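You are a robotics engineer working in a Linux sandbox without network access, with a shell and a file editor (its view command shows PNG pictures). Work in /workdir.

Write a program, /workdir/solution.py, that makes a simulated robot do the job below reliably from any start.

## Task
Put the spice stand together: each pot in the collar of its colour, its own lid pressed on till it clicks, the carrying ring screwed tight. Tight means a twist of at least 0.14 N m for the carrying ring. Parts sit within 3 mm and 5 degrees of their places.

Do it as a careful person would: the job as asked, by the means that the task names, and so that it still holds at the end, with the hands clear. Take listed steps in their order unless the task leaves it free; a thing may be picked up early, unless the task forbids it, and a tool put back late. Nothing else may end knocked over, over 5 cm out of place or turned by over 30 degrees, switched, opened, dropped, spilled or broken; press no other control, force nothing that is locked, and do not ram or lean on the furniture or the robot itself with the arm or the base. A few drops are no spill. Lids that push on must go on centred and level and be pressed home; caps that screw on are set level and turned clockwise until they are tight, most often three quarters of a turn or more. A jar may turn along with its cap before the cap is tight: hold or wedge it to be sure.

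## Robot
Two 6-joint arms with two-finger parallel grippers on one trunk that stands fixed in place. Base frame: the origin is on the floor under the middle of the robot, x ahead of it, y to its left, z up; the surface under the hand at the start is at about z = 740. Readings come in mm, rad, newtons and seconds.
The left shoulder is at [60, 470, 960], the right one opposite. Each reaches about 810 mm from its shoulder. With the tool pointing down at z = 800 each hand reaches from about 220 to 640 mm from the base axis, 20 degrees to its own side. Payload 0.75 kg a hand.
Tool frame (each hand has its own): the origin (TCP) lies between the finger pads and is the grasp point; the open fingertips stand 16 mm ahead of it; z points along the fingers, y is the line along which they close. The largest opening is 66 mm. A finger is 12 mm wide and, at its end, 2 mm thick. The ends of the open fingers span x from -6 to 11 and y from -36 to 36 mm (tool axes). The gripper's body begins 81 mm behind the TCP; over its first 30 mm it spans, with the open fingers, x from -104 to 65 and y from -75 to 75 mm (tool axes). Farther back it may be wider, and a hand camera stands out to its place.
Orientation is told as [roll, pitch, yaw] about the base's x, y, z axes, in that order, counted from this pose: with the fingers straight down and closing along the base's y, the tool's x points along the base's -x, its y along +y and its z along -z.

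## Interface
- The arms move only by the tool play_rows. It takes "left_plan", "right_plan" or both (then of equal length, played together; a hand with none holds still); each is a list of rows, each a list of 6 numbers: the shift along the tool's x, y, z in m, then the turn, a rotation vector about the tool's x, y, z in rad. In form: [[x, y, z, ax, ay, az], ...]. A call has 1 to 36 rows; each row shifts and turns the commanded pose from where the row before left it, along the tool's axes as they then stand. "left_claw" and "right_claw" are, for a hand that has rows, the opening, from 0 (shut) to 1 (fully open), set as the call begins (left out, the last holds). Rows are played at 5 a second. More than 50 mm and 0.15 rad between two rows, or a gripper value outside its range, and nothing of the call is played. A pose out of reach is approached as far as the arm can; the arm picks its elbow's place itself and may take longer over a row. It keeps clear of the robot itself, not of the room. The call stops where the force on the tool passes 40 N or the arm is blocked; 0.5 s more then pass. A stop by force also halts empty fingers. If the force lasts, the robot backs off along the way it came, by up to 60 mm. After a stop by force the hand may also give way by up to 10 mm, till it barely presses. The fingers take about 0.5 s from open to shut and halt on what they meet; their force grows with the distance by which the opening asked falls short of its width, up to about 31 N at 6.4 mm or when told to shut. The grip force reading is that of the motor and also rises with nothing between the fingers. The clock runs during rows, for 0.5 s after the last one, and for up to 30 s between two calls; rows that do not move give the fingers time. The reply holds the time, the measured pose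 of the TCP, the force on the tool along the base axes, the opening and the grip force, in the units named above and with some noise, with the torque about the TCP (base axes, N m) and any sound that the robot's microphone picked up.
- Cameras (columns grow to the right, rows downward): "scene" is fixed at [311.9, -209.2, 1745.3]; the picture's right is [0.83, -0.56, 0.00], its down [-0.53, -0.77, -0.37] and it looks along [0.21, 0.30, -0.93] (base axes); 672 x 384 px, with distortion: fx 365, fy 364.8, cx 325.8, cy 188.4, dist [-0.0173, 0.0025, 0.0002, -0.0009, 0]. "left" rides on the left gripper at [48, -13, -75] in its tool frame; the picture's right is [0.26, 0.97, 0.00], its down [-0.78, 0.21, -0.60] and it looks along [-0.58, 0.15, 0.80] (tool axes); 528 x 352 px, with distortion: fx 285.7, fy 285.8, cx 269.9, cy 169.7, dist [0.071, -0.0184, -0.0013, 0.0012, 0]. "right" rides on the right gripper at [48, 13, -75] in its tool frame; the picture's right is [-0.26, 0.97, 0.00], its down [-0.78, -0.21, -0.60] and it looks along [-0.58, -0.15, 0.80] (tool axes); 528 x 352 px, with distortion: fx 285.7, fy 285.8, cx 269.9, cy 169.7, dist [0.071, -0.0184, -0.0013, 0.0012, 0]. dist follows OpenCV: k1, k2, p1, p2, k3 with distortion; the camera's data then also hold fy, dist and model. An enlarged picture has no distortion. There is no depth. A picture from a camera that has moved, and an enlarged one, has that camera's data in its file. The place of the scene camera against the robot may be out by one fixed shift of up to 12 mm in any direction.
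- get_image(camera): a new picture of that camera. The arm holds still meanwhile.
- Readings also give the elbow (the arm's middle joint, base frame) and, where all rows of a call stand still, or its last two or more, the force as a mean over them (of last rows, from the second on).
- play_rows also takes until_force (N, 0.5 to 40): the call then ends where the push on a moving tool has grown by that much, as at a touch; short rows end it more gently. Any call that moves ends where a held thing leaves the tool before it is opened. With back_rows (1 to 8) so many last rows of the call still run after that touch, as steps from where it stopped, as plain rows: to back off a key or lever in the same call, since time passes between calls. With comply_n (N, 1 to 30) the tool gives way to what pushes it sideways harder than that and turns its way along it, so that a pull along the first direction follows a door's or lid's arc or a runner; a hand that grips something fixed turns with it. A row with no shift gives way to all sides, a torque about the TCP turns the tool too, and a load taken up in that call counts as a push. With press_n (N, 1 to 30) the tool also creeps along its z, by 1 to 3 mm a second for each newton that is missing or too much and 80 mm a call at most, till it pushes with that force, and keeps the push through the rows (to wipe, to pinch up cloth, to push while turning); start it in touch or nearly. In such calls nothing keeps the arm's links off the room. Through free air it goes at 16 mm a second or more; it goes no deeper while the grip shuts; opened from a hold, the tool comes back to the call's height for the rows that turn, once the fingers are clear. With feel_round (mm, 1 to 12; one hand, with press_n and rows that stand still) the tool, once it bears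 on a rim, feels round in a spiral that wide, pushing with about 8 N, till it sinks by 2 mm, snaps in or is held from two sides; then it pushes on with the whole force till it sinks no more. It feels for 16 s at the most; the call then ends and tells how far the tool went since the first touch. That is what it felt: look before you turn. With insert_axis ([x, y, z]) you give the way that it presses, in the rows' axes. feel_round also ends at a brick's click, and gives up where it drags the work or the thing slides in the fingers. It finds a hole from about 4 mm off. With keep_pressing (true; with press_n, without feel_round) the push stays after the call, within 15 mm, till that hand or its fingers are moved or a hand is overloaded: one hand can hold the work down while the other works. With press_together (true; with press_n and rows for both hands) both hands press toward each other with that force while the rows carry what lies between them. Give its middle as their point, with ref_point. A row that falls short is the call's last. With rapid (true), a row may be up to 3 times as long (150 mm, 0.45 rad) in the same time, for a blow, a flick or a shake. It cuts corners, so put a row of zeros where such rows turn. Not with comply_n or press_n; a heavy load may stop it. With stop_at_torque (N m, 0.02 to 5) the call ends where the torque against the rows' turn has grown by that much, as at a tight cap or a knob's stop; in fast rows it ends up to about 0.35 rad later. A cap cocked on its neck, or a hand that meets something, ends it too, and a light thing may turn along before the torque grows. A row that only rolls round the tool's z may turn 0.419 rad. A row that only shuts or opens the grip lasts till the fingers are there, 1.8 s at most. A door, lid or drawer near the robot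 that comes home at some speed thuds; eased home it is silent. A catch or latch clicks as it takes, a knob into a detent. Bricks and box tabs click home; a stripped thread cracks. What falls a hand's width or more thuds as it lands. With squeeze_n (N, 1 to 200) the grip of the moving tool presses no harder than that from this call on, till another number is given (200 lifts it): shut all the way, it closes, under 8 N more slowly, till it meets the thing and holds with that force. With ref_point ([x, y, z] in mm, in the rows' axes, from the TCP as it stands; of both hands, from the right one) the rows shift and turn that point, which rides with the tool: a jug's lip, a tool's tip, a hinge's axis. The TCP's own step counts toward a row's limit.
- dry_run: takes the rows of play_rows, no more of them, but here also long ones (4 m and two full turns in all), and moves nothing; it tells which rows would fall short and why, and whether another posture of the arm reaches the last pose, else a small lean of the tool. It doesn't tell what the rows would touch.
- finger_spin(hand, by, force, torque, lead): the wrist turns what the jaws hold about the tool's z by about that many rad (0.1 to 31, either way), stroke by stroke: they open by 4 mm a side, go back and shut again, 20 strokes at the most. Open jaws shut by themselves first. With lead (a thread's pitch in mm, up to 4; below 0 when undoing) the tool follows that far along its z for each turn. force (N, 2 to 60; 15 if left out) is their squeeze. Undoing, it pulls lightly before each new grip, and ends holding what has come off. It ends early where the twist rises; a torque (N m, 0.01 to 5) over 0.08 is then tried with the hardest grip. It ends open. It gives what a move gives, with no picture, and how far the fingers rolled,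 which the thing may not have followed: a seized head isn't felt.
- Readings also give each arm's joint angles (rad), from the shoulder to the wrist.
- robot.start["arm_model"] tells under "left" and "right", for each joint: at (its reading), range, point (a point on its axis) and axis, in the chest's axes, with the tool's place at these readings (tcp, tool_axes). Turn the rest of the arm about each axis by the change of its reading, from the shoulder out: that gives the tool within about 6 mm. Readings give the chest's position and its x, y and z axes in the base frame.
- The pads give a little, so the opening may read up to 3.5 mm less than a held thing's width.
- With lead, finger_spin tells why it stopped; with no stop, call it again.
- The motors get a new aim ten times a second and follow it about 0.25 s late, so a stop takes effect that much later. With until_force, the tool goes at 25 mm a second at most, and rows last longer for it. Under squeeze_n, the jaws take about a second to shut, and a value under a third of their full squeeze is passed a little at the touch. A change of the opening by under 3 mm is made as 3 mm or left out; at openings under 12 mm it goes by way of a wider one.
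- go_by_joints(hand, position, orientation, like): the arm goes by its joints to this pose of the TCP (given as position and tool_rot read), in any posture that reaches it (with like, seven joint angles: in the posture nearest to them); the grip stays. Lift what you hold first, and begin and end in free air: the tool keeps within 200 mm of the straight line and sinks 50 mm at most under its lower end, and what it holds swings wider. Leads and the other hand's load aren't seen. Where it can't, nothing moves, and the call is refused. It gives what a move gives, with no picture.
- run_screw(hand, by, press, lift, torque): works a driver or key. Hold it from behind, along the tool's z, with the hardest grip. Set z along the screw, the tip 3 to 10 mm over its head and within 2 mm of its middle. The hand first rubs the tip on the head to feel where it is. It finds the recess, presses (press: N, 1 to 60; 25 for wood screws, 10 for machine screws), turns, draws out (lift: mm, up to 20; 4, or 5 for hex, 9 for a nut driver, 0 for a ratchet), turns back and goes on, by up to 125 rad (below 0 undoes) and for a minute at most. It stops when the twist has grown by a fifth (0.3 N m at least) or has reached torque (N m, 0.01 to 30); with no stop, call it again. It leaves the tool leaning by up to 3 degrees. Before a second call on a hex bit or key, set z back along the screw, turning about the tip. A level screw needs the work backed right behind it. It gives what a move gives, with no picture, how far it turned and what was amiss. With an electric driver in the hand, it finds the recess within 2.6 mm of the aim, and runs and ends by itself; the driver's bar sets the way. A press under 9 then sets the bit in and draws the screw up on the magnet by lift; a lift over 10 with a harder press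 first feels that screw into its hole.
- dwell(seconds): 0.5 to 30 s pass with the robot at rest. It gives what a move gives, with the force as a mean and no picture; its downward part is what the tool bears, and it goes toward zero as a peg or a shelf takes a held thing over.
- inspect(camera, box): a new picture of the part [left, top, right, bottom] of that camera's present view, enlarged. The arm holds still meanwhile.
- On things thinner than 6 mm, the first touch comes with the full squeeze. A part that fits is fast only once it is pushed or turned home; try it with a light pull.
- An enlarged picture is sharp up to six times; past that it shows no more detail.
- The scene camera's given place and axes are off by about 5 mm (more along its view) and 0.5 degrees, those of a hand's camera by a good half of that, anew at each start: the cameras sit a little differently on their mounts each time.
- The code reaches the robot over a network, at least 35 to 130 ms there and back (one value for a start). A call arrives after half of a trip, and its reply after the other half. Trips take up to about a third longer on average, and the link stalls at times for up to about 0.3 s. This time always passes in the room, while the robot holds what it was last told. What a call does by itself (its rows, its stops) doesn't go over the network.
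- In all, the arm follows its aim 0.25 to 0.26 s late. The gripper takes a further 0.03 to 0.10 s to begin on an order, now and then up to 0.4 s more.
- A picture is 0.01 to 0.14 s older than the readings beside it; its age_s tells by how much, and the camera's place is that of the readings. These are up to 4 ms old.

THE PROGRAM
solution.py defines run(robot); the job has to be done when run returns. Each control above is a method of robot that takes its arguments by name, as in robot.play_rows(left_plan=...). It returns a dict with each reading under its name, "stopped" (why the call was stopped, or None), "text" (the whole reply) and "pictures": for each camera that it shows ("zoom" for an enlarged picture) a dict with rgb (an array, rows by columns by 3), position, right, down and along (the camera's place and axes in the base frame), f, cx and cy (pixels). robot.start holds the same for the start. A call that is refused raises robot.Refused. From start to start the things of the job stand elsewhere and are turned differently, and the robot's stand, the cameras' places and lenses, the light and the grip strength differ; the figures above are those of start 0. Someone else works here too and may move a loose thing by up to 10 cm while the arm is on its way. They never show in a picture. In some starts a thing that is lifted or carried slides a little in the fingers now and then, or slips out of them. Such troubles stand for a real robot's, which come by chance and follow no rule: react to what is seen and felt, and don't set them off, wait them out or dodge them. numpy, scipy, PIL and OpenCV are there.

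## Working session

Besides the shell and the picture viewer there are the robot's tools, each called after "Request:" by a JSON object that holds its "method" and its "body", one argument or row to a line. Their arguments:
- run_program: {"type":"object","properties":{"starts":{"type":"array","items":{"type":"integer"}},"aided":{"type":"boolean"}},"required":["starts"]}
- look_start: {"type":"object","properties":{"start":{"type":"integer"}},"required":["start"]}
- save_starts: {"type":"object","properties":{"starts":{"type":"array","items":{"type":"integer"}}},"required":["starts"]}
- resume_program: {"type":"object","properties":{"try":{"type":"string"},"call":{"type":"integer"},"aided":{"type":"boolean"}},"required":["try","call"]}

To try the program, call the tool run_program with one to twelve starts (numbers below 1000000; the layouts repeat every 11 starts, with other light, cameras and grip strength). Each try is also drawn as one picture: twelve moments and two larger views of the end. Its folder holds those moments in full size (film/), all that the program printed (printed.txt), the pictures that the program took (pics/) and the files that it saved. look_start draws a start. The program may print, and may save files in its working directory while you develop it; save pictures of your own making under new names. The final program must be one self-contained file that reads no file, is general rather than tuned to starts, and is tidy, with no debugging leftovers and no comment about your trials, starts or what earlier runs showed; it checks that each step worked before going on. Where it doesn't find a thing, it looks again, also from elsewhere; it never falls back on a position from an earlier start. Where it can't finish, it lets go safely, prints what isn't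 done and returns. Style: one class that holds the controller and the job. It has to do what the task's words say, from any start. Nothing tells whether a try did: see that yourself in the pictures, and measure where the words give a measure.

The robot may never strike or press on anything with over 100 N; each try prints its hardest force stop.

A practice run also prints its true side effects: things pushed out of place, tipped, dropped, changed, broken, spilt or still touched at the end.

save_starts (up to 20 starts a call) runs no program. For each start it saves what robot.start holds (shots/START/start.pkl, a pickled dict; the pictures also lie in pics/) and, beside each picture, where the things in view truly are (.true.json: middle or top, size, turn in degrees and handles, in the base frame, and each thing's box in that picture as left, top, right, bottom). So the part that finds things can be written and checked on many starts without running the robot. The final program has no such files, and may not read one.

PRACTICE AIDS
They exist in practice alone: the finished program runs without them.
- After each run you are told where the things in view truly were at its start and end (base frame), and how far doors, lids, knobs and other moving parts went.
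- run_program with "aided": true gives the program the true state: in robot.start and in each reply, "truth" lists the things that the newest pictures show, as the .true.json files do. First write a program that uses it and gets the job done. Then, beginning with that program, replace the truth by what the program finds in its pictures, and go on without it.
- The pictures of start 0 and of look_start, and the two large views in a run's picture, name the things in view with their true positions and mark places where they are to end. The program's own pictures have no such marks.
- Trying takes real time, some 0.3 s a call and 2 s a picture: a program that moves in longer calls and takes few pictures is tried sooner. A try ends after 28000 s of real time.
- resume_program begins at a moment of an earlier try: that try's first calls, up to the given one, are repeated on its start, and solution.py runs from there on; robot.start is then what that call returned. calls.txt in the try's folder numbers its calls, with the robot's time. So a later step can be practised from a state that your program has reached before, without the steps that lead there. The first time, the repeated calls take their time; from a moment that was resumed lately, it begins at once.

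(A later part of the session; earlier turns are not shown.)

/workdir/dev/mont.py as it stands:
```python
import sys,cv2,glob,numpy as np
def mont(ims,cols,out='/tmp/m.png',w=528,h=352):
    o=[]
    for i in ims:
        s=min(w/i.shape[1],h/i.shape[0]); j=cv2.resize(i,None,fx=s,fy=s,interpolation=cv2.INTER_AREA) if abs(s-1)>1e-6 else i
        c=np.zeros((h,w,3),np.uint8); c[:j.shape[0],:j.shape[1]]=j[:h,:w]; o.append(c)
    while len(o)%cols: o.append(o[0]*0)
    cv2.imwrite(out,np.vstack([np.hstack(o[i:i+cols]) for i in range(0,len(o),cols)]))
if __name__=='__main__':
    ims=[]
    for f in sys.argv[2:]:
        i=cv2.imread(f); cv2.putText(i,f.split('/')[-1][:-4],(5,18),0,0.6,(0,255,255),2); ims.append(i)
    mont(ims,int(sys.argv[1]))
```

```bash
cd /workdir && cat src/c_ctrl.py
```

```text
# ---------------------------------------------------------------- the controller and the job

TABLE_Z, BOARD_Z = 740.0, 750.0
LIFT = 65.0
NEAR_LOOK = shift(x=10, z=-50)
LEG_COST = 6.0
RIMS = {"pot": 12.0, "lid": 6.0, "ring": 10.0}
WRIST_TURN = 2.85
TIGHT_READING = 0.33

# Where a part is gripped on its axis, how wide it is there, how far to open, how far the tool may lean
# from that axis and in which turns about it (degrees), and whether the part can be fitted from this grip.
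Grip = namedtuple("Grip", "height width opening leans spins fits")
POT_GRIP = Grip(22, 48, 66, (0, 180), (0,), True)
KNOB_GRIP = Grip(20.5, 15, 36, (0, 50), (0,), True)
FLANGE_GRIP = Grip(6.5, 49, 66, (60, 180), (0,), False)
STEM_GRIP = Grip(32, 9, 26, (40, 140), (65, 78, 90, 102, 115), False)
LOOP_GRIP = Grip(81, 4.5, 62, (0, 0), (0,), True)
STUD_GRIP = Grip(28, 6, 26, (0, 45), (0,), False)
GRIPS = {"pot": (POT_GRIP,), "lid": (KNOB_GRIP, FLANGE_GRIP), "ring": (STEM_GRIP, LOOP_GRIP), "stand": (STUD_GRIP,)}

# The turns about its axis that leave a part's grips as they are, and the tilts (degrees) at which it may
# be let go on the way, each with the tilt that it then comes to rest at.
SYMMETRY = {"pot": spins(24), "lid": spins(24), "ring": spins(2), "stand": spins(24)}
RELEASES = {"pot": ((0, 0), (30, 0), (90, 90)), "lid": ((0, 0), (35, 0)), "ring": ((0, 0), (95.4, 95.4))}


@lru_cache
def grasp_poses(grip):
    """A grip's tool poses in the part's frame; the fingertips pass the part's axis by 3 mm."""
    leans = [lean for lean in range(-175, 181, 5) if grip.leans[0] <= abs(lean) <= grip.leans[1]]
    pinch = (FINGERTIP - 3 * UP) * (grip is not LOOP_GRIP, 1, 1)
    return np.array([shift(z=grip.height) @ turn(z=spin * DEG) @ turn(y=lean * DEG) @ FINGERS_DOWN @ shift(*-pinch)
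                     for spin in grip.spins for lean in leans])


def resting(shape, point, tilt, yaw):
    """The pose in which a shape, tilted by so many degrees, rests on a level surface on the near side of a point."""
    pose = turn(z=yaw) @ turn(x=tilt * DEG)
    corners = carry(pose, shape.hull)
    return shift(*(point - (corners[:, 0].max(), carry(pose, shape.middle)[1], corners[:, 2].min()))) @ pose


def cheapest(options):
    """The option of least cost, or None if all costs are infinite."""
    return min((option for option in options if np.isfinite(option.cost)), key=lambda option: option.cost, default=None)


class SpiceStandJob:
    def __init__(self, robot):
        self.robot, self.reading = robot, robot.start
        self.lens = {camera: make_view(camera, picture) for camera, picture in robot.start["pictures"].items()}
        self.told_mount = {hand: inv(self.told_tool(hand)) @ self.lens[hand].told for hand in HANDS}
        self.aim = {hand: self.joints(hand) for hand in HANDS}
        self.way = {hand: np.ones(6) for hand in HANDS}
        self.lead = {hand: np.array([[-3, -43, -9, -3, -3, -3], [3, -6, 3, 3, 3, 3]]) / 1000 for hand in HANDS}
        self.held, self.things, self.unknowns, self.sounds = {}, [], [], ""
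        self.spread = np.zeros((0, 0))
        self.offsets = {hand: self.unknown(np.array([1, 1.5, 1.5, 3, 3, 1]) * DEG, angles=np.zeros(6)) for hand in HANDS}
        self.base = {hand: self.unknown([4, 4, 2] + [0.1 * DEG] * 3) for hand in HANDS}
        self.mount = {hand: self.unknown([3, 3, 7] + [0.35 * DEG] * 3) for hand in HANDS}
        self.mount["scene"] = self.unknown([9, 9, 14] + [0.5 * DEG] * 3)
        self.last_looked = {hand: self.joints(hand) for hand in HANDS}

    # ------------------------------------------------------------ where things truly are

    def unknown(self, doubt, **fields):
        """Adds six unknowns to the filter: the errors of a pose, or of an arm's joint readings."""
        first = len(self.spread)
        self.spread = np.pad(self.spread, (0, 6))
        entry = SimpleNamespace(**{"pose": np.eye(4), "pivot": ORIGIN, "angles": None, **fields}, rows=slice(first, first + 6))
        self.unknowns.append(entry)
        self.doubt(entry, doubt)
        return entry

    def doubt(self, entry, doubt):
        self.spread[entry.rows, :] = self.spread[:, entry.rows] = 0
        self.loosen(entry, doubt)

    def loosen(self, entry, doubt):
        self.spread[entry.rows, entry.rows] += np.diag(np.square(doubt))

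    def add_thing(self, shape, colour, pose):
        thing = self.unknown(np.zeros(6), shape=shape, kind=shape.name, colour=colour, pivot=shape.middle, seat=None,
                             name=f"{colour} {shape.name}" if colour else shape.name)
        self.suppose(thing, pose)
        self.things.append(thing)
        return thing

    def suppose(self, thing, pose):
        """Starts a thing's pose afresh; one that is nearly upright is taken to stand level."""
        level = tilt_of(pose) < 3.5 * DEG
        thing.pose = levelled(pose, thing.pivot) if level else pose
        self.doubt(thing, [40, 40, 8] + [0.2 * DEG if level else 0.3] * 2 + [0.3])

    def joints(self, hand):
        return np.delete(self.reading[hand + "_joint angles"], 2) * JOINT_SIGN[hand]

    def told_tool(self, hand):
        return pose_from_reading(self.reading[hand + "_position"], self.reading[hand + "_tool_rot"])

    def corrected(self, hand, told):
        q = self.joints(hand)
        return self.base[hand].pose @ forward(hand, q + self.offsets[hand].angles) @ inv(forward(hand, q)) @ told

    def tool(self, hand):
        return self.corrected(hand, self.told_tool(hand))

    def camera_pose(self, view):
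        told = view.told if view.camera == "scene" else self.corrected(view.camera, view.told)
        return told @ self.mount[view.camera].pose

    def camera_on_hand(self, hand):
        return self.told_mount[hand] @ self.mount[hand].pose

    def solve(self, hand, tool):
        """The joint readings at which the tool truly has this pose."""
        return inverse(hand, inv(self.base[hand].pose) @ tool) - self.offsets[hand].angles

    def filter_update(self, residual, information, gate=np.inf):
        """An iterated Kalman step; residual() gives the misfit and its slopes against the unknowns.

        Returns False, and changes nothing, if the misfit is more than `gate` standard deviations.
        """
        total = np.zeros(len(self.spread))
        for iteration in range(3):
            misfit, blocks = residual()
            slopes = np.zeros((6, len(total)))
            for entry, block in blocks:
                slopes[:, entry.rows] = block
            weight = information @ inv(np.eye(6) + slopes @ self.spread @ slopes.T @ information)
            if iteration == 0:
                self.surprise = np.sqrt(abs(misfit @ weight @ misfit))
                if self.surprise > gate:
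                    return False
            gain = self.spread @ slopes.T @ weight
            step = -gain @ (misfit - slopes @ total) - total
            total += step
            for entry in self.unknowns:
                if entry.angles is None:
                    entry.pose = nudge(entry.pose, step[entry.rows], entry.pivot)
                else:
                    entry.angles = entry.angles + step[entry.rows]
        self.spread = self.spread - gain @ slopes @ self.spread
        self.spread = (self.spread + self.spread.T) / 2
        return True

    def learn(self, view, thing, fit):
        """Takes in a sighting of a resting thing; one that is far from where it was is taken to have moved."""
        hand, mount = view.camera, self.mount[view.camera]
        if hand in HANDS:
            travel = min(1.0, np.sqrt(norm(self.joints(hand) - self.last_looked[hand])))
            self.loosen(self.base[hand], travel * np.array([0.5] * 3 + [0] * 3))
            self.loosen(self.offsets[hand], travel * np.array([0.02, 0.05, 0.05, 0.08, 0.08, 0.03]) * DEG)
            self.last_looked[hand] = self.joints(hand)

        def lever(arm):
            return np.block([[np.eye(3), np.cross(arm, np.eye(3))], [np.zeros((3, 3)), np.eye(3)]])

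        def residual():
            camera = self.camera_pose(view)
            point, axes = carry(camera @ fit.seen, thing.pivot), np.kron(np.eye(2), camera[:3, :3])
            blocks = [(thing, -np.eye(6)), (mount, axes @ lever(carry(fit.seen, thing.pivot)))]
            if hand in HANDS:
                blocks += [(self.base[hand], lever(point)),
                           (self.offsets[hand], jacobian(hand, self.joints(hand) + self.offsets[hand].angles, point))]
            return difference(camera @ fit.seen, thing.pose, thing.pivot), blocks

        distance, ray = norm(carry(fit.seen, thing.pivot)), unit(carry(fit.seen, thing.pivot))
        floor = np.diag([0.15 ** 2] * 3 + [(0.25 / thing.shape.size) ** 2] * 3)
        floor[:3, :3] += np.outer(ray, ray) * (0.2 * distance / thing.shape.size) ** 2
        information = fit.information @ inv(np.eye(6) + floor @ fit.information)
        axes = np.kron(np.eye(2), self.camera_pose(view)[:3, :3])
        if not self.filter_update(residual, axes @ information @ axes.T, gate=7):
            self.suppose(thing, self.camera_pose(view) @ fit.seen)
            self.filter_update(residual, axes @ information @ axes.T, gate=12)
        self.ride()

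    def ride(self):
        """Keeps the parts that are in their seats with the stand."""
        for thing in self.things:
            if thing.seat is not None:
                thing.pose = self.stand.pose @ thing.seat

    def learn_mount(self, hand, fit):
        mount, point = self.mount[hand], carry(fit.seen, FINGERTIP)

        def residual():
            block = np.zeros((6, 6))
            block[:3] = np.hstack([np.eye(3), np.cross(point, np.eye(3))])
            misfit = carry(mount.pose, point) - carry(inv(self.told_mount[hand]), FINGERTIP)
            return np.r_[misfit, ORIGIN], [(mount, block)]

        self.filter_update(residual, np.diag([0.3 ** -2, 0.3 ** -2, 0.6 ** -2, 0, 0, 0]))

    # ------------------------------------------------------------ moving

    def call(self, control, **arguments):
        reply = getattr(self.robot, control)(**arguments)
        if "left_position" in reply:
            self.reading = reply
        self.sounds += reply["text"]
        return reply

    def play(self, hand, rows, opening=None, **options):
        """Plays rows, in several calls if need be; False if the arm was stopped."""
        if opening is not None:
            options[hand + "_claw"] = float(np.clip(opening / FULL_OPENING, 0, 1))
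        for first in range(0, len(rows), 36):
            reply = self.call("play_rows", **{hand + "_plan": np.array(rows[first:first + 36], float).tolist()}, **options)
            if reply["stopped"] or "out of reach" in reply["text"]:
                self.aim[hand] = self.joints(hand)
                return False
        return True

    def wait(self, hand, rows=3, **options):
        return self.play(hand, np.zeros((rows, 6)), **options)

    def drive(self, hand, aims, pace=40.0, rest=1, **options):
        """Takes the motors' aim through these joint angles at `pace` mm a row or less."""
        path = [self.aim[hand]]
        for end in aims:
            fine = np.linspace(path[-1], end, 2 + int(np.abs(end - path[-1]).max() / 0.05))
            steps = np.array([difference(forward(hand, b), forward(hand, a)) for a, b in zip(fine[:-1], fine[1:])])
            rows = np.max([norm(steps[:, :3], axis=1) / pace, norm(steps[:, 3:], axis=1) / 0.135,
                           np.abs(np.diff(fine, axis=0)).max(axis=1) / 0.2], axis=0) + 1e-9
            marks = np.linspace(0, rows.sum(), int(rows.sum()) + 2)[1:]
            path += list(np.column_stack([np.interp(marks, np.r_[0, rows.cumsum()], angles) for angles in fine.T]))
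        poses = [forward(hand, q) for q in path]
        moves = [inv(a) @ b for a, b in zip(poses[:-1], poses[1:])] + [np.eye(4)] * rest
        self.aim[hand] = aims[-1]
        return self.play(hand, [np.r_[move[:3, 3] / 1000, rotation_vector(move)] for move in moves], **options)

    def leading(self, hand, q):
        """The aim that brings the joints to q against their friction, given the way each is going."""
        return q + np.where(self.way[hand] > 0, self.lead[hand][1], self.lead[hand][0])

    def follow(self, hand, path, free=True, **options):
        """Moves through joint angles; a move through free air also updates the leads."""
        before, aims = self.joints(hand), []
        turned, last = np.zeros(6, bool), before
        for q in path:
            way = np.where(np.abs(q - last) > 0.002, np.sign(q - last), self.way[hand])
            turned |= way != self.way[hand]
            slack = way != self.way[hand]
            self.way[hand] = way
            if slack[1:3].any() and np.abs(q - last).max() > 0.02:
                aims.append(self.leading(hand, last))
            aims.append(self.leading(hand, q))
            last = q
        done = self.drive(hand, aims, **options)
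        if done and free:
            self.learn_leads(hand, last, turned & (np.abs(last - before).max() < 0.1))
        return done

    def learn_leads(self, hand, wanted, one_sided):
        error, lead = 0.6 * np.clip(wanted - self.joints(hand), -0.02, 0.02), self.lead[hand]
        for side, way in enumerate((-1, 1)):
            lead[side] += error * np.where(self.way[hand] == way, 1, np.where(one_sided, 0.3, 1))
        overlap = np.maximum(lead[0] - lead[1], 0) / 2
        lead += np.outer([-1, 1], overlap)

    def anchor(self, hand):
        """Sets the motors' aim to where the arm is, so that it is known again."""
        self.aim[hand] = self.joints(hand) + self.lead[hand].mean(axis=0)
        pose = forward(hand, self.aim[hand])
        self.call("go_by_joints", hand=hand, position=pose[:3, 3].tolist(), orientation=rpy_of(pose),
                  like=np.insert(self.aim[hand] * JOINT_SIGN[hand], 2, 0).tolist())

    def glide(self, hand, goal, **options):
        """Moves the tool in a straight line."""
        start = self.tool(hand)
        step = difference(goal, start)
        count = int(max(norm(step[:3]) / 20, norm(step[3:]) / 0.1)) + 1
        path = [self.solve(hand, nudge(start, step * (k + 1) / count)) for k in range(count)]
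        path = np.unwrap([self.joints(hand)] + [q for q in path if np.isfinite(q).all()], axis=0)[1:]
        return len(path) > 0 and self.follow(hand, list(path), **options)

    def edge_over(self, hand, step, rows=1, **options):
        """Shifts the motors' aim by a small step in base axes, whatever the tool rests on."""
        aim = forward(hand, self.aim[hand])
        moved = inverse(hand, shift(*step) @ aim)
        return np.isfinite(moved).all() and self.drive(hand, [moved], max(norm(step) / rows, 0.1) + 0.01, **options)

    def press(self, hand, newtons, **options):
        """Leans on what the tool rests on by so much more, straight down, by winding up the soft joints."""
        lever = jacobian(hand, self.joints(hand), carry(self.told_tool(hand), FINGERTIP))[2] / 1000
        return self.drive(hand, [self.aim[hand] - newtons * lever / JOINT_STIFFNESS], 4, **options)

    def settle(self, hand, goal, within=0.7, height=2.5, point=FINGERTIP):
        """Brings a point of the tool right over its goal."""
        for _ in range(7):
            miss = difference(goal, self.tool(hand), point)
            if abs(miss[2]) > height or norm(miss[:2]) > 3 or norm(miss[3:]) > 2 * DEG:
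                self.glide(hand, shift(z=-0.3 * height * np.sign(miss[2])) @ goal, pace=8)
            elif norm(miss[:2]) > within:
                self.edge_over(hand, np.r_[miss[:2], 0])
            else:
                return True
        return False

    def opening(self, hand):
        return self.reading[hand + "_grip_width"]

    def borne(self, hand):
        """The force with which the tool is held up."""
        return self.reading[hand + "_wrist_force"][2]

    # ------------------------------------------------------------ looking

    def view(self, camera, box=None):
        """An undistorted picture of a part of the camera's view, or of all of it."""
        box = np.r_[0, 0, self.lens[camera].size] if box is None else box
        reply = self.call("inspect", camera=camera, box=[int(side) for side in box])
        return make_view(camera, reply["pictures"]["zoom"])

    def view_of(self, camera, point, radius):
        """An enlarged picture of what lies within `radius` of a point, as far as the camera takes it in."""
        lens = self.lens[camera]
        pose = self.camera_pose(lens) if camera == "scene" else self.tool(camera) @ self.camera_on_hand(camera)
        local = carry(inv(pose), point)
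        share = 2 * radius * lens.f * norm(local) / max(local[2], 1) ** 2 / lens.size[1]
        half = lens.size / 2 * np.clip(share, 1 / 6, 1)
        pixel = np.clip(project(lens, local), half, lens.size - half)
        return self.view(camera, np.r_[pixel - half, pixel + half])

    def cover(self, view, thing):
        """Notes what may stand between the camera and this thing."""
        hand, to_camera = view.camera, inv(self.camera_pose(view))
        view.covers = []
        if hand in HANDS:
            to_hand = inv(self.camera_on_hand(hand))
            view.covers = [(carry(to_hand, corners), 0) for corners in finger_corners(self.opening(hand))]
        for other in self.things:
            holder = next((h for h, grip in self.held.items() if grip.thing is other), None)
            pose = self.tool(holder) @ self.held[holder].pose if holder else other.pose
            corners = carry(to_camera @ pose, other.shape.hull)
            part_of_it = other is thing or (thing is self.stand and other.seat is not None)
            if not part_of_it and other is not self.stand and corners[:, 2].min() > 10:
                view.covers.append((corners, norm(corners.mean(axis=0))))

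    def sight(self, camera, thing, reach=20.0, tip=0.0):
        """Looks for a resting thing within `reach` of where it is thought to be, and learns from it."""
        shape = thing.shape
        view = self.view_of(camera, carry(thing.pose, thing.pivot), shape.size + reach)
        self.cover(view, thing)
        guesses = tipped(shape, inv(self.camera_pose(view)) @ thing.pose, tip)
        fit = next(iter(search(view, shape, guesses, reach, 0.6 * reach, 1.5 if thing is self.stand else 1.0)), None)
        self.trace(view, thing, fit)
        if fit is None or fit.score < 0.45:
            return False
        self.learn(view, thing, fit)
        return True

    def sight_held(self, hand):
        """Finds how the held thing sits in the fingers."""
        grip, to_camera = self.held[hand], inv(self.camera_on_hand(hand))
        shape = grip.thing.shape
        view = self.view(hand)
        view.covers = [(carry(to_camera, corners), 0) for corners in finger_corners(self.opening(hand))]
        pinch = carry(inv(grip.pose), FINGERTIP)
        guesses = [to_camera @ nudge(grip.pose, np.array([0, 0, 0, 0, tip * DEG, 0]), pinch) for tip in (0, -6, 6, -14, 14)]
        fit = next(iter(search(view, shape, guesses, 8, 6, 0.75)), None)
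        self.trace(view, grip.thing, fit)
        if fit is None or fit.score < 0.45:
            return False
        grip.pose = inv(to_camera) @ fit.seen
        return True

    def calibrate_mount(self, hand):
        view = self.view(hand)
        fit = fit_fingers(view, inv(self.camera_on_hand(hand)), self.opening(hand))
        self.trace(view, None, fit)
        if fit.score > 0.4:
            self.learn_mount(hand, fit)
        return fit.score > 0.4

    def trace(self, view, thing, fit):
        pass
```

```bash
cd /workdir && cat src/d_plan.py
```

```text
    # ------------------------------------------------------------ planning

    def is_held(self, thing):
        return any(hold.thing is thing for hold in self.held.values())

    def obstacles(self, *skip):
        """Upright cylinders (x, y, radius, top) round all resting things but those in `skip`."""
        x, y, z = self.stand.pose[:3, 3]
        cylinders = [(x, y, 91, z + COLLAR_TOP)]
        for thing in self.things:
            if self.is_held(thing) or any(thing is other for other in skip):
                continue
            corners, middle = carry(thing.pose, thing.shape.hull), carry(thing.pose, thing.pivot)
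            radius = 12 if thing is self.stand else norm((corners - middle)[:, :2], axis=1).max()
            if thing.kind == "lid" and tilt_of(thing.pose) < 5 * DEG:
                cylinders += [(*middle[:2], radius, thing.pose[2, 3] + 10), (*middle[:2], 7.5, corners[:, 2].max())]
            else:
                cylinders.append((*middle[:2], radius, corners[:, 2].max()))
        return np.array(cylinders)

    def clearance(self, points, obstacles):
        """The least distance from a list of points to the obstacles, the leaflet and the robot's base plate."""
        x, y, z = np.moveaxis(points, -1, 0)
        room = np.minimum(self.home[0, 3] + 178 + 0.5 * (z - TABLE_Z) - x, np.maximum(x - PLATE_FRONT, z - PLATE_TOP))
        for cx, cy, radius, top in obstacles:
            room = np.minimum(room, np.maximum(np.hypot(x - cx, y - cy) - radius, z - top))
        return room.min(axis=-1)

    def strain(self, hand, tools):
        """How near to its joints' limits the arm comes at each pose; infinite beyond them."""
        q = self.solve(hand, tools)
        margin = np.minimum(q - JOINT_LOW, JOINT_HIGH - q) / (0.1, 0.1, 0.2, 0.6, 0.4, 0.5)
        strain = np.square(np.maximum(1 - margin, 0)).sum(axis=-1) + 0.05 * np.abs(q[..., [3, 5]]).sum(axis=-1)
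        return np.where((margin >= 0).all(axis=-1), strain, np.inf)

    def pose_costs(self, hand, tools, opening, obstacles, floor):
        """The cost of working at each tool pose; infinite where the hand has no room or no way in."""
        costs = np.full(tools.shape[:-2], np.inf)
        usable = (tools[..., 2, 2] < -np.cos(53 * DEG)) & (np.abs(tools[..., 2, 1]) < 0.5)
        tools = tools[usable]
        strain = np.max([self.strain(hand, way) for way in (tools, tools @ NEAR_LOOK, shift(z=LIFT) @ tools)], axis=0)
        usable[usable], tools, strain = np.isfinite(strain), tools[np.isfinite(strain)], strain[np.isfinite(strain)]
        points = carry(tools, hand_points(opening))
        room = np.min([self.clearance(points, obstacles), self.clearance(points - 25 * tools[:, None, :3, 2], obstacles),
                       points[:, 24:, 2].min(axis=1) - max(floor, BOARD_Z), 8 * (points[:, :8, 2].min(axis=1) - floor + 1)],
                      axis=0)
        tilt, glance = np.pi - tilt_of(tools), np.pi - tilt_of(tools @ self.told_mount[hand])
        cost = strain + (tilt / (25 * DEG)) ** 2 + (glance / (55 * DEG)) ** 2 + 8 * tools[:, 2, 1] ** 2
        costs[usable] = np.where(room < 0, np.inf, cost + 4 * np.maximum(1 - room / 14, 0) ** 2)
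        return costs

    def berth(self, thing, poses, extra=0.0, is_seat=False, skip=()):
        """A place where a thing can rest, in any of these poses, with the cost of each hand's grasps there."""
        berth = SimpleNamespace(poses=poses, is_seat=is_seat, extra=extra, onward=0.0 if is_seat else np.inf, costs={},
                                obstacles=self.obstacles(thing, *skip), floor=carry(poses[0], thing.shape.hull)[:, 2].min())
        for hand, grip in product(HANDS, GRIPS[thing.kind]):
            if grip.fits or not is_seat:
                berth.costs[hand, grip] = self.pose_costs(hand, poses[:, None] @ grasp_poses(grip), grip.opening,
                                                          berth.obstacles, berth.floor)
        return berth

    def seat_of(self, thing):
        """Where a part belongs, in the stand's frame."""
        if thing.kind == "ring":
            return shift(z=BOSS_TOP)
        return shift(*COLLARS[COLOURS.index(thing.colour)], COLLAR_FLOOR + LID_SEAT * (thing.kind == "lid"))

    def free_spots(self, thing):
        """Clear spots on the table just in front of the board: one in the middle and one to each side."""
        obstacles, spots = self.obstacles(thing), []
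        for middle in (0, 110, -140):
            row = [np.array([self.home[0, 3] - 188, middle + y, TABLE_Z]) for y in (0, 35, -35, 70, -70)]
            spots += [spot for spot in row
                      if self.clearance(spot[None] - (thing.shape.size, 0, 0), obstacles) > thing.shape.size + 15][:1]
        return spots

    def berths(self, thing):
        """A part's seat and the places where it may be put down on the way, each with the cost from there on."""
        below = [other for other in self.things if other.kind == "pot" and other.colour == thing.colour]
        berths = [self.berth(thing, self.stand.pose @ self.seat_of(thing) @ spins(24), is_seat=True, skip=below + [self.stand])]
        for spot in self.free_spots(thing):
            upright = self.berth(thing, resting(thing.shape, spot, 0, 0) @ spins(24))
            upright.ends_as = upright
            berths.append(upright)
            for (tilt, final_tilt), yaw in product(RELEASES[thing.kind][1:], np.arange(12) * 30 * DEG):
                if thing.kind == "ring" or tilt_of(thing.pose) > 60 * DEG:
                    berths.append(self.berth(thing, resting(thing.shape, spot, tilt, yaw) @ SYMMETRY[thing.kind], 3.0))
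                    berths[-1].ends_as = berths[-1] if final_tilt else upright
        for _ in range(3):
            onward = self.onward_costs(berths)
            for berth in berths[1:]:
                legs = [(costs.min(axis=0) + onward[key]).min() for key, costs in berth.ends_as.costs.items()]
                berth.onward = LEG_COST + berth.extra + min(legs)
        return berths

    @staticmethod
    def onward_costs(berths):
        """For each hand and grasp, the cost of the best way on once the part is held like that."""
        onward = {}
        for berth in berths:
            for key, costs in berth.costs.items():
                onward[key] = np.minimum(onward.get(key, np.inf), costs.min(axis=0) + berth.onward)
        return onward

    def best_grasp(self, thing, hands=HANDS):
        """The grasp with which the best way to the thing's seat begins, or None."""
        variants = SYMMETRY[thing.kind]
        onward = {} if thing is self.stand else self.onward_costs(self.berths(thing))
        options = []
        for (hand, grip), costs in self.berth(thing, thing.pose @ variants).costs.items():
            costs = costs + onward.get((hand, grip), 0.0 if thing is self.stand else np.inf)
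            variant, grasp = np.unravel_index(costs.argmin(), costs.shape)
            if hand in hands:
                options.append(SimpleNamespace(cost=costs.min(), hand=hand, grip=grip,
                                               local=variants[variant] @ grasp_poses(grip)[grasp]))
        return cheapest(options)

    def best_placing(self, hand):
        """Where and in which pose the held thing is best put next, or None."""
        hold, options = self.held[hand], []
        for berth in self.berths(hold.thing):
            if (hand, hold.grip) in berth.costs:
                costs = self.pose_costs(hand, berth.poses @ inv(hold.pose), hold.grip.opening, berth.obstacles, berth.floor)
                options.append(SimpleNamespace(cost=costs.min() + berth.onward, pose=berth.poses[costs.argmin()],
                                               is_seat=berth.is_seat))
        return cheapest(options)

    def travel(self, hand, tool):
        """Goes to a pose through free air, higher up where something is in the way."""
        start, goal = self.joints(hand), self.solve(hand, tool)
        if not np.isfinite(goal).all():
            return False
        points = hand_points(self.opening(hand))
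        if hand in self.held:
            points = np.vstack([points, carry(self.held[hand].pose, self.held[hand].thing.shape.hull)])
        obstacles, base, offsets = self.obstacles(), self.base[hand].pose, self.offsets[hand].angles

        def room(a, b):
            clouds = carry(np.array([base @ forward(hand, q + offsets) for q in np.linspace(a, b, 25)]), points)
            return np.minimum(self.clearance(clouds, obstacles), clouds[..., 2].min(axis=1) - BOARD_Z)

        def raised(q, by):
            return np.clip(q + by * np.array([0, -1.4, 0.6, 0, 0.8, 0]), JOINT_LOW, JOINT_HIGH) if by else q

        direct = room(start, goal)
        if direct.min() > min(18, direct[0] - 1, direct[-1] - 1):
            return self.follow(hand, [goal], rest=2)
        rise = next((by for by in (0.05, 0.1, 0.2, 0.3) if room(raised(start, by), raised(goal, by)).min() > 18), 0.4)
        return self.follow(hand, [raised(start, rise), raised(goal, rise), goal], rest=2)

    def face(self, hand, point, distance, swing=0.0, roll=0.0):
        """Takes the hand to where its camera has a good view of a point."""
        choices = np.array(list(product((1, 1.2, 1.5, 1.9), np.arange(0, 46, 5) * DEG)))
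        tools = np.array([gaze(hand, point, distance * far, tilt, swing, roll) for far, tilt in choices])
        points = carry(tools, hand_points(FULL_OPENING))
        room = np.minimum(self.clearance(points, self.obstacles()), points[..., 2].min(axis=1) - BOARD_Z - 20)
        costs = np.where(room > 25, self.strain(hand, tools) + 6 * choices[:, 0] + ((choices[:, 1] - 0.15) / 0.45) ** 2, np.inf)
        return np.isfinite(costs.min()) and self.travel(hand, tools[costs.argmin()])

    def park(self, hand):
        """Takes the hand aside, out of the scene camera's view of the board."""
        tool = shift(*(SHOULDER[hand] + (280, 0, 20))) @ FINGERS_DOWN
        if np.abs(self.solve(hand, tool) - self.joints(hand)).max() > 0.15:
            self.travel(hand, tool)

    def calibrate(self, hand):
        """Learns the errors of an arm and its camera from its own fingers and three views of the stand."""
        seen = 0
        for swing, roll in ((0, 0), (-30, -25), (30, 25)):
            if self.face(hand, carry(self.stand.pose, self.stand.pivot), 230, swing * DEG, roll * DEG):
                if not seen:
                    self.calibrate_mount(hand)
                seen += self.sight(hand, self.stand, 15 if seen else 40, 0 if seen else 4 * DEG)
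        return seen >= 2

    # ------------------------------------------------------------ handling

    def locate(self, hand, thing, reach=30.0):
        """Looks for a thing that may have moved."""
        self.suppose(thing, thing.pose)
        return self.sight(hand, thing, reach, 5 * DEG)

    def grip(self, thing, hands=HANDS):
        """Looks at a thing from afar and from near and shuts the fingers on it; returns the grasp, or None."""
        grasp = self.best_grasp(thing, hands)
        if grasp is None:
            return None
        hand = grasp.hand
        self.park(HANDS[hand == "left"])
        self.wait(hand, 1, opening=FULL_OPENING)
        if not (self.face(hand, carry(thing.pose, thing.pivot), 190) and self.locate(hand, thing)):
            return None
        grasp = self.best_grasp(thing, [hand])
        if grasp is None:
            return None
        self.wait(hand, 1, opening=grasp.grip.opening)
        if not (self.travel(hand, thing.pose @ grasp.local @ NEAR_LOOK) and self.sight(hand, thing, 8)):
            return None
        tool = thing.pose @ grasp.local
        self.settle(hand, tool @ shift(z=-28), 1.5, 4)
        self.settle(hand, tool, 0.8, 1.5)
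        self.wait(hand, 5, opening=0)
        if not 0.45 * grasp.grip.width < self.opening(hand) < grasp.grip.width + 3.5:
            self.let_go(hand, grasp.grip.opening)
            return None
        return grasp

    def pick(self, thing):
        """Picks a part up; returns the hand that has it, or None."""
        grasp = self.grip(thing)
        if grasp is None:
            return None
        hand = grasp.hand
        in_hand = inv(self.tool(hand)) @ thing.pose
        in_hand = shift(y=-carry(in_hand, (0, 0, grasp.grip.height))[1]) @ in_hand
        self.held[hand] = SimpleNamespace(thing=thing, pose=in_hand, grip=grasp.grip)
        self.glide(hand, shift(z=LIFT) @ self.tool(hand), pace=20)
        return hand if self.holding(hand) and self.sight_held(hand) else None

    def holding(self, hand):
        return self.opening(hand) > 0.45 * self.held[hand].grip.width

    def let_go(self, hand, opening=None):
        """Opens the fingers and draws them back."""
        if hand in self.held:
            hold = self.held.pop(hand)
            self.suppose(hold.thing, self.tool(hand) @ hold.pose)
            opening = hold.grip.opening
        self.wait(hand, 4, opening=opening)
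        tool = self.tool(hand)
        self.glide(hand, tool @ shift(z=-25), pace=15, rest=0)
        self.glide(hand, tool @ NEAR_LOOK)

    def put_down(self, hand, pose):
        """Sets the held part down on the table."""
        hold = self.held[hand]
        if not (self.travel(hand, shift(z=LIFT) @ pose @ inv(hold.pose)) and self.holding(hand)):
            return False
        self.glide(hand, shift(z=20) @ pose @ inv(hold.pose))
        if not (self.holding(hand) and self.sight_held(hand)):
            return False
        goal = pose @ inv(hold.pose)
        if not self.settle(hand, shift(z=7) @ goal, 3, 3):
            return False
        self.glide(hand, shift(z=-2) @ goal, free=False, pace=4, rest=2)
        self.let_go(hand)
        return self.locate(hand, hold.thing, 12)
```

```bash
cd /workdir && cat src/e_seat.py dev/xbase.py dev/x7.py
```

```text
    # ------------------------------------------------------------ fitting the parts

    def shake_stand(self, by=2.0):
        """Allows for the stand having been nudged."""
        self.loosen(self.stand, [by, by, 0, 0, 0, by / 60])

    def enter(self, hand, pose):
        """Lowers the held part past the rim of its seat, in the turn that `pose` has; False if it won't go."""
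        hold = self.held[hand]
        rim, facing = RIMS[hold.thing.kind], turn(*rotation_vector(pose))

        def above(height, aside=(0, 0)):
            seat = carry(self.stand.pose @ self.seat_of(hold.thing), ORIGIN)
            return shift(*(seat + (*aside, height))) @ facing @ inv(hold.pose)

        def look(reach):
            return self.holding(hand) and self.sight(hand, self.stand, reach) and self.sight_held(hand)

        self.shake_stand()
        if not (self.travel(hand, above(LIFT)) and look(20)):
            return False
        for aside in ((0, 0), (0, 0), (1.3, 0), (-1.3, 0), (0, 1.3), (0, -1.3)):
            self.glide(hand, above(rim + 14), pace=15, rest=2)
            self.shake_stand(1.0)
            if not look(6):
                return False
            foot = hold.pose[:3, 3]
            self.settle(hand, above(rim + 4, aside), 0.6, 2.5, foot)
            self.note("hover", hand, above(0))
            self.glide(hand, above(rim - 5, aside), free=False, pace=4)
            for _ in range(5):
                miss = difference(above(0, aside), self.tool(hand), foot)
                self.note("down", hand, above(0))
                if -miss[2] < max(rim - 3, 4.5):
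                    return self.holding(hand)
                self.edge_over(hand, np.r_[np.clip(0.7 * miss[:2], -1.5, 1.5), -1])
        return False

    def note(self, text, hand, goal):
        pass

    def seat_pot(self, hand, pose):
        if not self.enter(hand, pose):
            return False
        hold, tool = self.held[hand], self.tool(hand)
        height = carry(inv(self.stand.pose) @ tool, hold.pose[:3, 3])[2] - COLLAR_FLOOR
        self.glide(hand, shift(z=-height - 3) @ tool, free=False, pace=5)
        self.let_go(hand)
        return self.confirm(hand, hold.thing)

    def seat_lid(self, hand, pose):
        if not self.enter(hand, pose):
            return False
        lid, unloaded, self.sounds = self.held[hand].thing, self.aim[hand], ""
        for _ in range(14):
            self.note("press", hand, pose @ inv(self.held[hand].pose))
            if "snap" in self.sounds or self.borne(hand) > 32 or not self.press(hand, 3.5):
                break
        snapped = "snap" in self.sounds
        self.drive(hand, [unloaded], 8)
        self.let_go(hand)
        return self.confirm(hand, lid) and snapped

    def seat_ring(self, hand, pose):
        wound_back = turn(z=self.solve(hand, pose @ inv(self.held[hand].pose))[5] + WRIST_TURN) @ pose
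        wound_back[:3, 3] = pose[:3, 3]
        if not self.enter(hand, wound_back):
            return False
        ring = self.held[hand].thing
        tight = self.screw(hand)
        self.let_go(hand)
        return self.confirm(hand, ring) and tight

    def twist(self, hand):
        """The clockwise torque with which the wrist turns."""
        return self.reading[hand + "_moment"][2]

    def screw(self, hand):
        """Turns the ring clockwise, stroke by stroke, until it bears well over the torque that counts as tight."""
        for _ in range(12):
            self.press(hand, 10 - max(self.borne(hand), 0))
            end = np.r_[self.aim[hand][:5], WRIST_TURN]
            if not self.drive(hand, [end], stop_at_torque=0.15) or self.twist(hand) > 0.15:
                if self.tighten(hand):
                    return True
            self.note("stroke", hand, self.tool(hand))
            if not self.regrip(hand):
                return False
        return False

    def tighten(self, hand):
        """Turns on in small steps as far as the wrist goes; True once the torque holds at rest."""
        self.press(hand, 10 - max(self.borne(hand), 0))
        while self.aim[hand][5] < WRIST_TURN + 0.1 and self.holding(hand):
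            self.drive(hand, [self.aim[hand] + np.r_[np.zeros(5), 0.04 if self.twist(hand) > 0.1 else 0.08]], rest=2)
            self.note("tighten", hand, self.tool(hand))
            if self.twist(hand) > TIGHT_READING:
                self.drive(hand, [np.r_[self.aim[hand][:5], self.joints(hand)[5]]])
                return True
        return False

    def regrip(self, hand):
        """Lets go of the ring, turns the wrist back by half a turn and takes the ring's loop again."""
        self.wait(hand, 3, opening=LOOP_GRIP.opening)
        self.press(hand, -10)
        self.drive(hand, [self.aim[hand] - np.r_[np.zeros(5), np.pi]], rest=2)
        self.shake_stand()
        self.sight(hand, self.stand, 8)
        goal = self.stand.pose @ shift(z=BOSS_TOP + 2) @ grasp_poses(LOOP_GRIP)[0]
        goal = goal @ turn(z=heading((inv(goal) @ self.tool(hand))[:, 0]))
        self.settle(hand, goal, 1.5, 3)
        self.wait(hand, 4, opening=0)
        return self.holding(hand) and self.opening(hand) < 12

    def confirm(self, hand, thing):
        """Looks whether a part sits in its place; if so, it counts as a piece of the stand from now on."""
        self.shake_stand()
        if not (self.sight(hand, self.stand, 8) and self.locate(hand, thing, 8)):
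            return False
        seat = inv(self.stand.pose) @ thing.pose
        miss = seat[:3, 3] - self.seat_of(thing)[:3, 3]
        self.note("seat %s %s %.1f" % (thing.name, miss, tilt_of(seat) / DEG), hand, self.tool(hand))
        if norm(miss[:2]) > 3.5 or abs(miss[2]) > 3.5 or tilt_of(seat) > 4.5 * DEG:
            return False
        thing.seat = shift(z=-miss[2]) @ levelled(seat)
        self.stand.shape = loaded(STAND, [(other.shape, other.seat[:3, 3]) for other in self.things
                                          if other.seat is not None and other.kind != "ring"])
        self.ride()
        return True

    def advance(self, thing):
        """Picks a part up and either fits it or puts it where it can be taken on from."""
        hand = self.pick(thing)
        placing = hand and self.best_placing(hand)
        if not placing:
            return False
        if not placing.is_seat:
            return self.put_down(hand, placing.pose)
        return {"pot": self.seat_pot, "lid": self.seat_lid, "ring": self.seat_ring}[thing.kind](hand, placing.pose)

import pickle,time,sys
np.set_printoptions(precision=1,suppress=True,linewidth=250)
TN={'round spice stand':(STAND,None),'carrying ring':(RING,None)}
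for c in COLOURS: TN[c+' spice pot']=(POT,c); TN[c+' pot lid']=(LID,c)
def truth_pose(t,shape):
    T=shift(*t['centre'])@turn(z=t['yaw']*DEG)
    if shape is RING: T=T@turn(x=t['tilt']*DEG)
    return T@shift(*-shape.middle)
class X(SpiceStandJob):
    def __init__(s,robot):
        super().__init__(robot); s.truth={t['name']:t for t in robot.start.get('truth',[])}; s.log=[]; s.by={}; s.verbose=True; s.n=0; s.jl=open('joints.txt','w')
    def from_truth(s):
        for n,(sh,c) in TN.items():
            if n in s.truth:
                t=s.add_thing(sh,c,truth_pose(s.truth[n],sh)); t.tn=n; s.by[t.name]=t
        s.stand=s.by['stand']; s.home=s.stand.pose.copy(); s.doubt(s.stand,[1,1,.3,.001,.001,.01])
        if hasattr(s.robot,'play_rows'): s.anchor('left'); s.anchor('right')
    def call(s,control,**a):
        r=super().call(control,**a); s.n+=1
        if control not in('inspect','get_image'):
            h=a.get('hand') or ('left' if 'left_plan' in a else 'right'); fr=sys._getframe(1); st=[]
            while fr and fr.f_code.co_name!='run': st.append(fr.f_code.co_name); fr=fr.f_back
            with np.printoptions(precision=3): s.jl.write('%d %.1f %s %s aim %s q %s'%(s.n,s.reading['time'],h[0],'<'.join(x for x in st if x not in('play','drive','follow'))[:40],s.aim[h],s.joints(h)))
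            s.jl.write(' p %s F %s M %s w %.1f\n'%(s.tool(h)[:3,3],s.force(h),np.array(s.reading[h+'_moment'])*100,s.opening(h))); s.jl.flush()
        for t in r.get('truth') or []: s.truth[t['name']]=t
        extra=[l for l in r['text'].split('\n') if l and not l.startswith(('time','left_','right_','chest','truth')) and 'joints allow' not in l ]
        if (extra and control not in('get_image','inspect')) or r.get('stopped'): print('   !!',control,s.reading['time'],[e[:160] for e in extra])
        return r
    def trace(s,view,thing,fit):
        if fit is None: print('   no fit'); return
        shape=thing.shape if thing else finger_shape(s.opening(view.camera))
        im=view.rgb[:,:,::-1].copy(); P,_=visible_outline(view,shape,fit.seen,2.5)
        for u in project(view,carry(fit.seen,P)) if len(P) else []: cv2.circle(im,(int(u[0]*16),int(u[1]*16)),14,(255,0,255),-1,cv2.LINE_AA,4)
        n=len(s.log); name=thing.name if thing else 'fingers'
        cv2.putText(im,'%d %s %.2f'%(n,name,fit.score),(4,18),0,.6,(0,255,255),2); cv2.imwrite('t%03d.jpg'%n,im)
        s.log.append(dict(name=name,view={k:v for k,v in vars(view).items() if k not in('tones','maps')},seen=fit.seen,score=fit.score,cam=s.camera_pose(view),opening=s.opening(view.camera) if view.camera in HANDS else 0,truth=dict(s.truth)))
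        if s.verbose:
            d=difference(s.camera_pose(view)@fit.seen,thing.pose,thing.pivot) if thing else difference(fit.seen,inv(s.camera_on_hand(view.camera)))
            print('   t%d %s %.2f'%(n,name,fit.score),d[:3],d[3:]/DEG)
    def checkpoint(s):
        class P(pickle.Pickler):
            def persistent_id(p,o): return next((k for k,v in globals().items() if v is o and (k.endswith('_GRIP') or k in('POT','LID','RING','STAND'))),None) if isinstance(o,(Grip,SimpleNamespace)) else None
        P(open('state%d.pkl'%s.n,'wb')).dump({k:v for k,v in vars(s).items() if k not in('robot','log','jl','reading') and not callable(v)}); print('checkpoint',s.n)
    @classmethod
    def restore(c,robot,path):
        class U(pickle.Unpickler):
            def persistent_load(p,k): return globals()[k]
        s=c.__new__(c); vars(s).update(U(open(path,'rb')).load()); s.robot=robot; s.reading=robot.start; s.log=[]; s.jl=open('joints.txt','w'); return s
    def save(s): pickle.dump(s.log,open('log.pkl','wb'))
    def tr(s,thing):
        s.call('get_image',camera='scene'); t=s.truth[thing.tn]; return np.array(t['centre']),t['yaw'],t['tilt']
    def force(s,h): return np.array(s.reading[h+'_wrist_force'])
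    def learn(s,view,thing,fit):
        p=thing.pose; super().learn(view,thing,fit); d=difference(thing.pose,p,thing.pivot)
        if s.verbose and s.surprise>3: print('      surprise %.1f'%s.surprise,d[:3],d[3:]/DEG)
    def grip(s,th,hands=HANDS):
        g=super().grip(th,hands)
        if g: d=difference(s.tool(g.hand),th.pose@g.local,FINGERTIP); print('gripped',th.name,g.hand,'w',s.opening(g.hand),s.reading[g.hand+'_gripper_force'],'miss',d[:3],d[3:]/DEG,'F',s.force(g.hand),'call',s.n)
        return g
    def note(s,t,h,goal):
        d=difference(s.tool(h),goal,s.held[h].pose[:3,3] if h in s.held else ORIGIN); print('  ',t,d[:3],'F',s.force(h),'Mz',s.twist(h),'w',s.opening(h),'snap' if 'snap' in s.sounds else '',s.n)
    def show(s,g): 
        print('grasp',g and (g.hand,g.grip.height,'%.1f'%g.cost))
    def cal(s,h):
        ok=s.calibrate(h); print('cal',h,ok,s.offsets[h].angles/DEG,s.base[h].pose[:3,3],s.mount[h].pose[:3,3])
    def drag(s,to):
        h='left'
        for _ in range(8):
            d=np.r_[to-s.stand.pose[:2,3],0]
            if norm(d)<5: break
            d*=min(1,40/norm(d)); g=s.grip(s.stand,[h]); print('drag',g and g.cost,s.opening(h))
            t0=s.tool(h); s.glide(h,shift(*d)@t0,free=False,pace=12); m=difference(s.tool(h),t0)[:3]; p=s.stand.pose[:3,3].copy()
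            s.stand.pose=shift(*m[:2])@s.stand.pose; s.let_go(h,26); s.locate(h,s.stand); print('   hand',m,'stand',s.stand.pose[:3,3]-p,s.reading['time'])
    def say(s,t,h='left'):
        d=difference(s.tool(h),s.G(0),s.held[h].pose[:3,3]); print('  ',t,d[:3],d[3:]/DEG,s.force(h),np.array(s.reading[h+'_moment'])*100,s.opening(h))
    def rel(s,th,ref):
        M=inv(ref.pose)@s.log[-1]['cam']@s.log[-1]['seen']; return M[:3,3],tilt_of(M)/DEG
def load_view(l):
    v=SimpleNamespace(**l['view']); v.tones=np.log(cv2.GaussianBlur(v.rgb.astype(np.float32),(0,0),0.6)+30); v.maps={}; return v
def drawfit(v,shape,seen,k=1,gap=2.5):
    im=cv2.resize(v.rgb[:,:,::-1],None,fx=k,fy=k,interpolation=cv2.INTER_CUBIC); P,_=visible_outline(v,shape,seen,gap)
    for u in (project(v,carry(seen,P))+.5)*k-.5: cv2.circle(im,(int(u[0]*16),int(u[1]*16)),12,(255,0,255),-1,cv2.LINE_AA,4)
    return im

def run(robot):
    s=X(robot); s.from_truth(); s.verbose=False
    try:
      s.park('left'); s.cal('right'); s.park('right'); s.cal('left')
      c=s.stand.pose[:2,3]; sh=SHOULDER['left'][:2]; s.drag(sh+unit(c-sh)*562)
      for kind in ('pot','lid','ring'):
        for th in [t for t in s.things if t.kind==kind]:
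          for leg in range(4):
            s.wait('left',1); s.checkpoint()
            ok=s.advance(th); print('ADV',th.name,ok,th.seat is not None,s.reading['time'],s.tr(th))
            if s.held: return
            if th.seat is not None: break
    finally: s.save()
```

```bash
cd /workdir && ls runs | tail -5 && ls runs/029_start10 | head -80 && cat runs/029_start10/printed.txt | cut -c1-200
```

```text
025_start10
026_start10
027_start10
028_start10
029_start10
calls.txt
film
film.png
joints.txt
log.pkl
pics
printed.txt
solution.py
state107.pkl
state112.pkl
state149.pkl
state39.pkl
state76.pkl
t000.jpg
t001.jpg
t002.jpg
t003.jpg
t004.jpg
t005.jpg
t006.jpg
t007.jpg
t008.jpg
t009.jpg
t010.jpg
t011.jpg
t012.jpg
t013.jpg
t014.jpg
t015.jpg
t016.jpg
t017.jpg
t018.jpg
t019.jpg
t020.jpg
t021.jpg
t022.jpg
t023.jpg
t024.jpg
t025.jpg
t026.jpg
t027.jpg
t028.jpg
t029.jpg
t030.jpg
t031.jpg
t032.jpg
t033.jpg
t034.jpg
t035.jpg
t036.jpg
t037.jpg
t038.jpg
t039.jpg
t040.jpg
cal right True [ 0.  -0.1  0.2  0.4 -0.9 -0.9] [-1.6 -2.4 -0.2] [-0.6  3.  11.1]
cal left True [-0.3 -0.4  0.6  0.4 -1.7 -0. ] [-2.4  1.5 -0.4] [3.7 0.9 4.9]
gripped stand left w 5.3 33.1 miss [ 0.4 -0.5  2.6] [ 0.  -0.2  0. ] F [-0.4  1.6  5.5] call 33
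drag 2.4009350026665057 5.3
   hand [-27.4  18.8  -0.8] stand [-27.3  18.1   0.4] 50.7
checkpoint 39
gripped red pot left w 46.8 32.7 miss [ 0.1 -0.4  0.5] [-0.2 -0.2 -0.1] F [14.7 -6.4  0.3] call 56
   hover [ 0.1  0.5 16.5] F [-7.2  6.3  1.8] Mz 0.14 w 46.5  67
   down [ 0.5 -0.3  8.4] F [-7.5  6.9  2.1] Mz 0.03 w 46.5  68
   seat red pot [0.2 0.1 0.3] 0.1 [0. 0. 0.] F [ 2.4 -1.  -3.1] Mz -0.12 w 65.7  74
ADV red pot True True 103.2 (array([554., 170., 777.]), -15.0, 0)
checkpoint 76
gripped green pot left w 47.1 33.4 miss [ 1.5 -1.1  0.5] [0.  0.1 0.4] F [-12.7   3.6   2.1] call 86
   hover [ 0.1 -0.  17.5] F [ 13.  -11.5  -3.7] Mz 0.01 w 47.1  97
   down [0.7 1.4 9.1] F [-0.7 -0.2  2.6] Mz 0.0 w 47.1  98
   down [0.4 1.  6.9] F [-4.6  3.9  1.5] Mz 0.0 w 47.1  99
   seat green pot [ 1.7 -9.5  1.5] 16.2 [0. 0. 0.] F [-0.2 -0.7 -3.2] Mz -0.03 w 66.0  105
ADV green pot False False 150.2 (array([550.,  92., 777.]), 123.0, 0)
checkpoint 107
ADV green pot False False 157.8 (array([550.,  92., 777.]), 123.0, 0)
checkpoint 112
gripped green pot left w 46.8 33.0 miss [1.2 0.4 2.9] [-0.1 -0.4  0.3] F [-3.9  3.4  3.3] call 127
   hover [-0.3  0.1 16.3] F [ 12.7 -11.3  -3.4] Mz 0.03 w 46.8  140
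   down [-0.1 -0.1  6.9] F [ 1.  -0.7  1.9] Mz 0.07 w 46.8  141
   seat green pot [-0.3 -0.1  0.7] 0.1 [0. 0. 0.] F [-0.3 -0.1 -4.4] Mz -0.06 w 65.7  147
ADV green pot True True 203.3 (array([549.,  92., 777.]), 134.0, 0)
checkpoint 149
gripped blue pot right w 46.5 32.7 miss [-0.   0.6  1.1] [ 0.1  0.1 -0. ] F [-5.8 -6.1  3.3] call 162
   !! play_rows 231.6 ['stopped in row 8 (right hand): the held thing left the tool; the commanded pose is now the measured one']
ADV blue pot False False 231.6 (array([ 585., -110.,  769.]), -93.0, 0)
```

```bash
cd /workdir && python3 - <<'E'
import pickle,sys
sys.path.insert(0,'dev')
L=pickle.load(open('runs/029_start10/log.pkl','rb'))
for i,l in enumerate(L): print(i,l['name'],'%.2f'%l['score'],end=' | ')
E
python3 dev/mont.py 3 runs/029_start10/t0{18,19,26,27,28,29}.jpg; tail -12 runs/029_start10/joints.txt | cut -c1-260
```

```text
0 fingers 0.97 | 1 stand 0.72 | 2 stand 0.71 | 3 stand 0.73 | 4 fingers 0.94 | 5 stand 0.68 | 6 stand 0.67 | 7 stand 0.70 | 8 stand 0.68 | 9 stand 0.70 | 10 stand 0.73 | 11 red pot 0.77 | 12 red pot 0.74 | 13 red pot 0.80 | 14 stand 0.68 | 15 red pot 0.91 | 16 stand 0.71 | 17 red pot 0.85 | 18 stand 0.69 | 19 red pot 0.77 | 20 green pot 0.79 | 21 green pot 0.86 | 22 green pot 0.84 | 23 stand 0.73 | 24 green pot 0.81 | 25 stand 0.75 | 26 green pot 0.82 | 27 stand 0.72 | 28 green pot 0.84 | 29 green pot 0.44 | 30 green pot 0.45 | 31 green pot 0.84 | 32 green pot 0.75 | 33 stand 0.71 | 34 green pot 0.82 | 35 stand 0.63 | 36 green pot 0.85 | 37 stand 0.72 | 38 green pot 0.79 | 39 blue pot 0.83 | 40 blue pot 0.81 | 150 210.3 l travel<park<grip<grip<pick<advance aim [-0.    -0.276  2.084 -0.008  1.308 -0.01 ] q [-0.002 -0.243  2.082 -0.007  1.306 -0.007] p [336.8 470.  985.4] F [ 6.7 -0.9  1.1] M [ 7.  2. -5.]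 w 65.7
151 211.1 r wait<grip<grip<pick<advance aim [ 0.007 -0.262  2.078 -0.011  1.297  0.03 ] q [ 0.003 -0.251  2.082 -0.007  1.299  0.023] p [ 336.  -471.9  987.8] F [ 1.1 -0.2  0.1] M [ 1. -1.  2.] w 66.0
152 214.7 r travel<face<grip<grip<pick<advance aim [ 0.603  0.897  0.805 -0.014  1.268  0.021] q [ 0.602  0.902  0.822 -0.014  1.271  0.023] p [ 554.  -133.9  856.2] F [-10.2  -7.6  -0.1] M [-8. 21.  1.] w 66.0
154 216.0 r wait<grip<grip<pick<advance aim [ 0.603  0.897  0.805 -0.014  1.268  0.021] q [ 0.602  0.902  0.82  -0.014  1.271  0.023] p [ 554.2 -133.6  856.3] F [-8.9 -6.5  1.1] M [-7. 18.  0.] w 66.0
155 220.8 r travel<grip<grip<pick<advance aim [ 0.798  0.972  0.892 -0.635  1.063 -1.779] q [ 0.798  0.986  0.888 -0.634  1.07  -1.772] p [ 565.  -100.   822.8] F [-2.  -3.4  2.4] M [ 8.  1. -4.] w 66.0
157 222.3 r glide<settle<grip<grip<pick<advance aim [ 0.785  0.99   0.926 -0.648  0.999 -1.761] q [ 0.789  1.004  0.918 -0.642  1.007 -1.765] p [ 569.  -102.3  803.9] F [1.6 2.8 1.7] M [-8. 13. -6.] w 66.0
158 224.1 r glide<settle<grip<grip<pick<advance aim [ 0.76   1.068  0.839 -0.648  0.983 -1.788] q [ 0.763  1.079  0.843 -0.642  0.991 -1.789] p [ 585.2 -106.9  782.9] F [-9.1 -8.4  3.7] M [-11.   5. -12.] w 66.0
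159 225.2 r glide<settle<grip<grip<pick<advance aim [ 0.768  1.068  0.851 -0.649  0.982 -1.78 ] q [ 0.766  1.079  0.859 -0.649  0.981 -1.777] p [ 583.2 -107.1  778.3] F [-6.7 -6.6  2.4] M [10. -2.  4.] w 66.0
160 226.2 r glide<settle<grip<grip<pick<advance aim [ 0.767  1.07   0.837 -0.64   0.992 -1.785] q [ 0.766  1.08   0.853 -0.641  0.984 -1.782] p [ 582.7 -106.4  779. ] F [-8.9 -8.5  1.5] M [ 15. -12.  11.] w 66.0
161 227.2 r glide<settle<grip<grip<pick<advance aim [ 0.766  1.071  0.832 -0.647  0.995 -1.785] q [ 0.766  1.082  0.84  -0.641  0.991 -1.785] p [ 584.5 -105.4  782. ] F [-7.7 -7.4  2.1] M [ 10. -10.  10.] w 66.0
162 229.0 r wait<grip<grip<pick<advance aim [ 0.766  1.071  0.832 -0.647  0.995 -1.785] q [ 0.766  1.082  0.838 -0.641  0.991 -1.785] p [ 584.7 -105.5  782. ] F [-5.8 -6.1  3.3] M [9. 6. 0.] w 46.5
163 231.6 r glide<pick<advance aim [ 0.766  0.931  0.81  -0.596  1.098 -1.87 ] q [ 0.766  0.991  0.806 -0.593  1.103 -1.871] p [ 584.1 -105.5  843.5] F [-6.  -5.9 -0.4] M [ 12. -15.  11.] w 0.0
```

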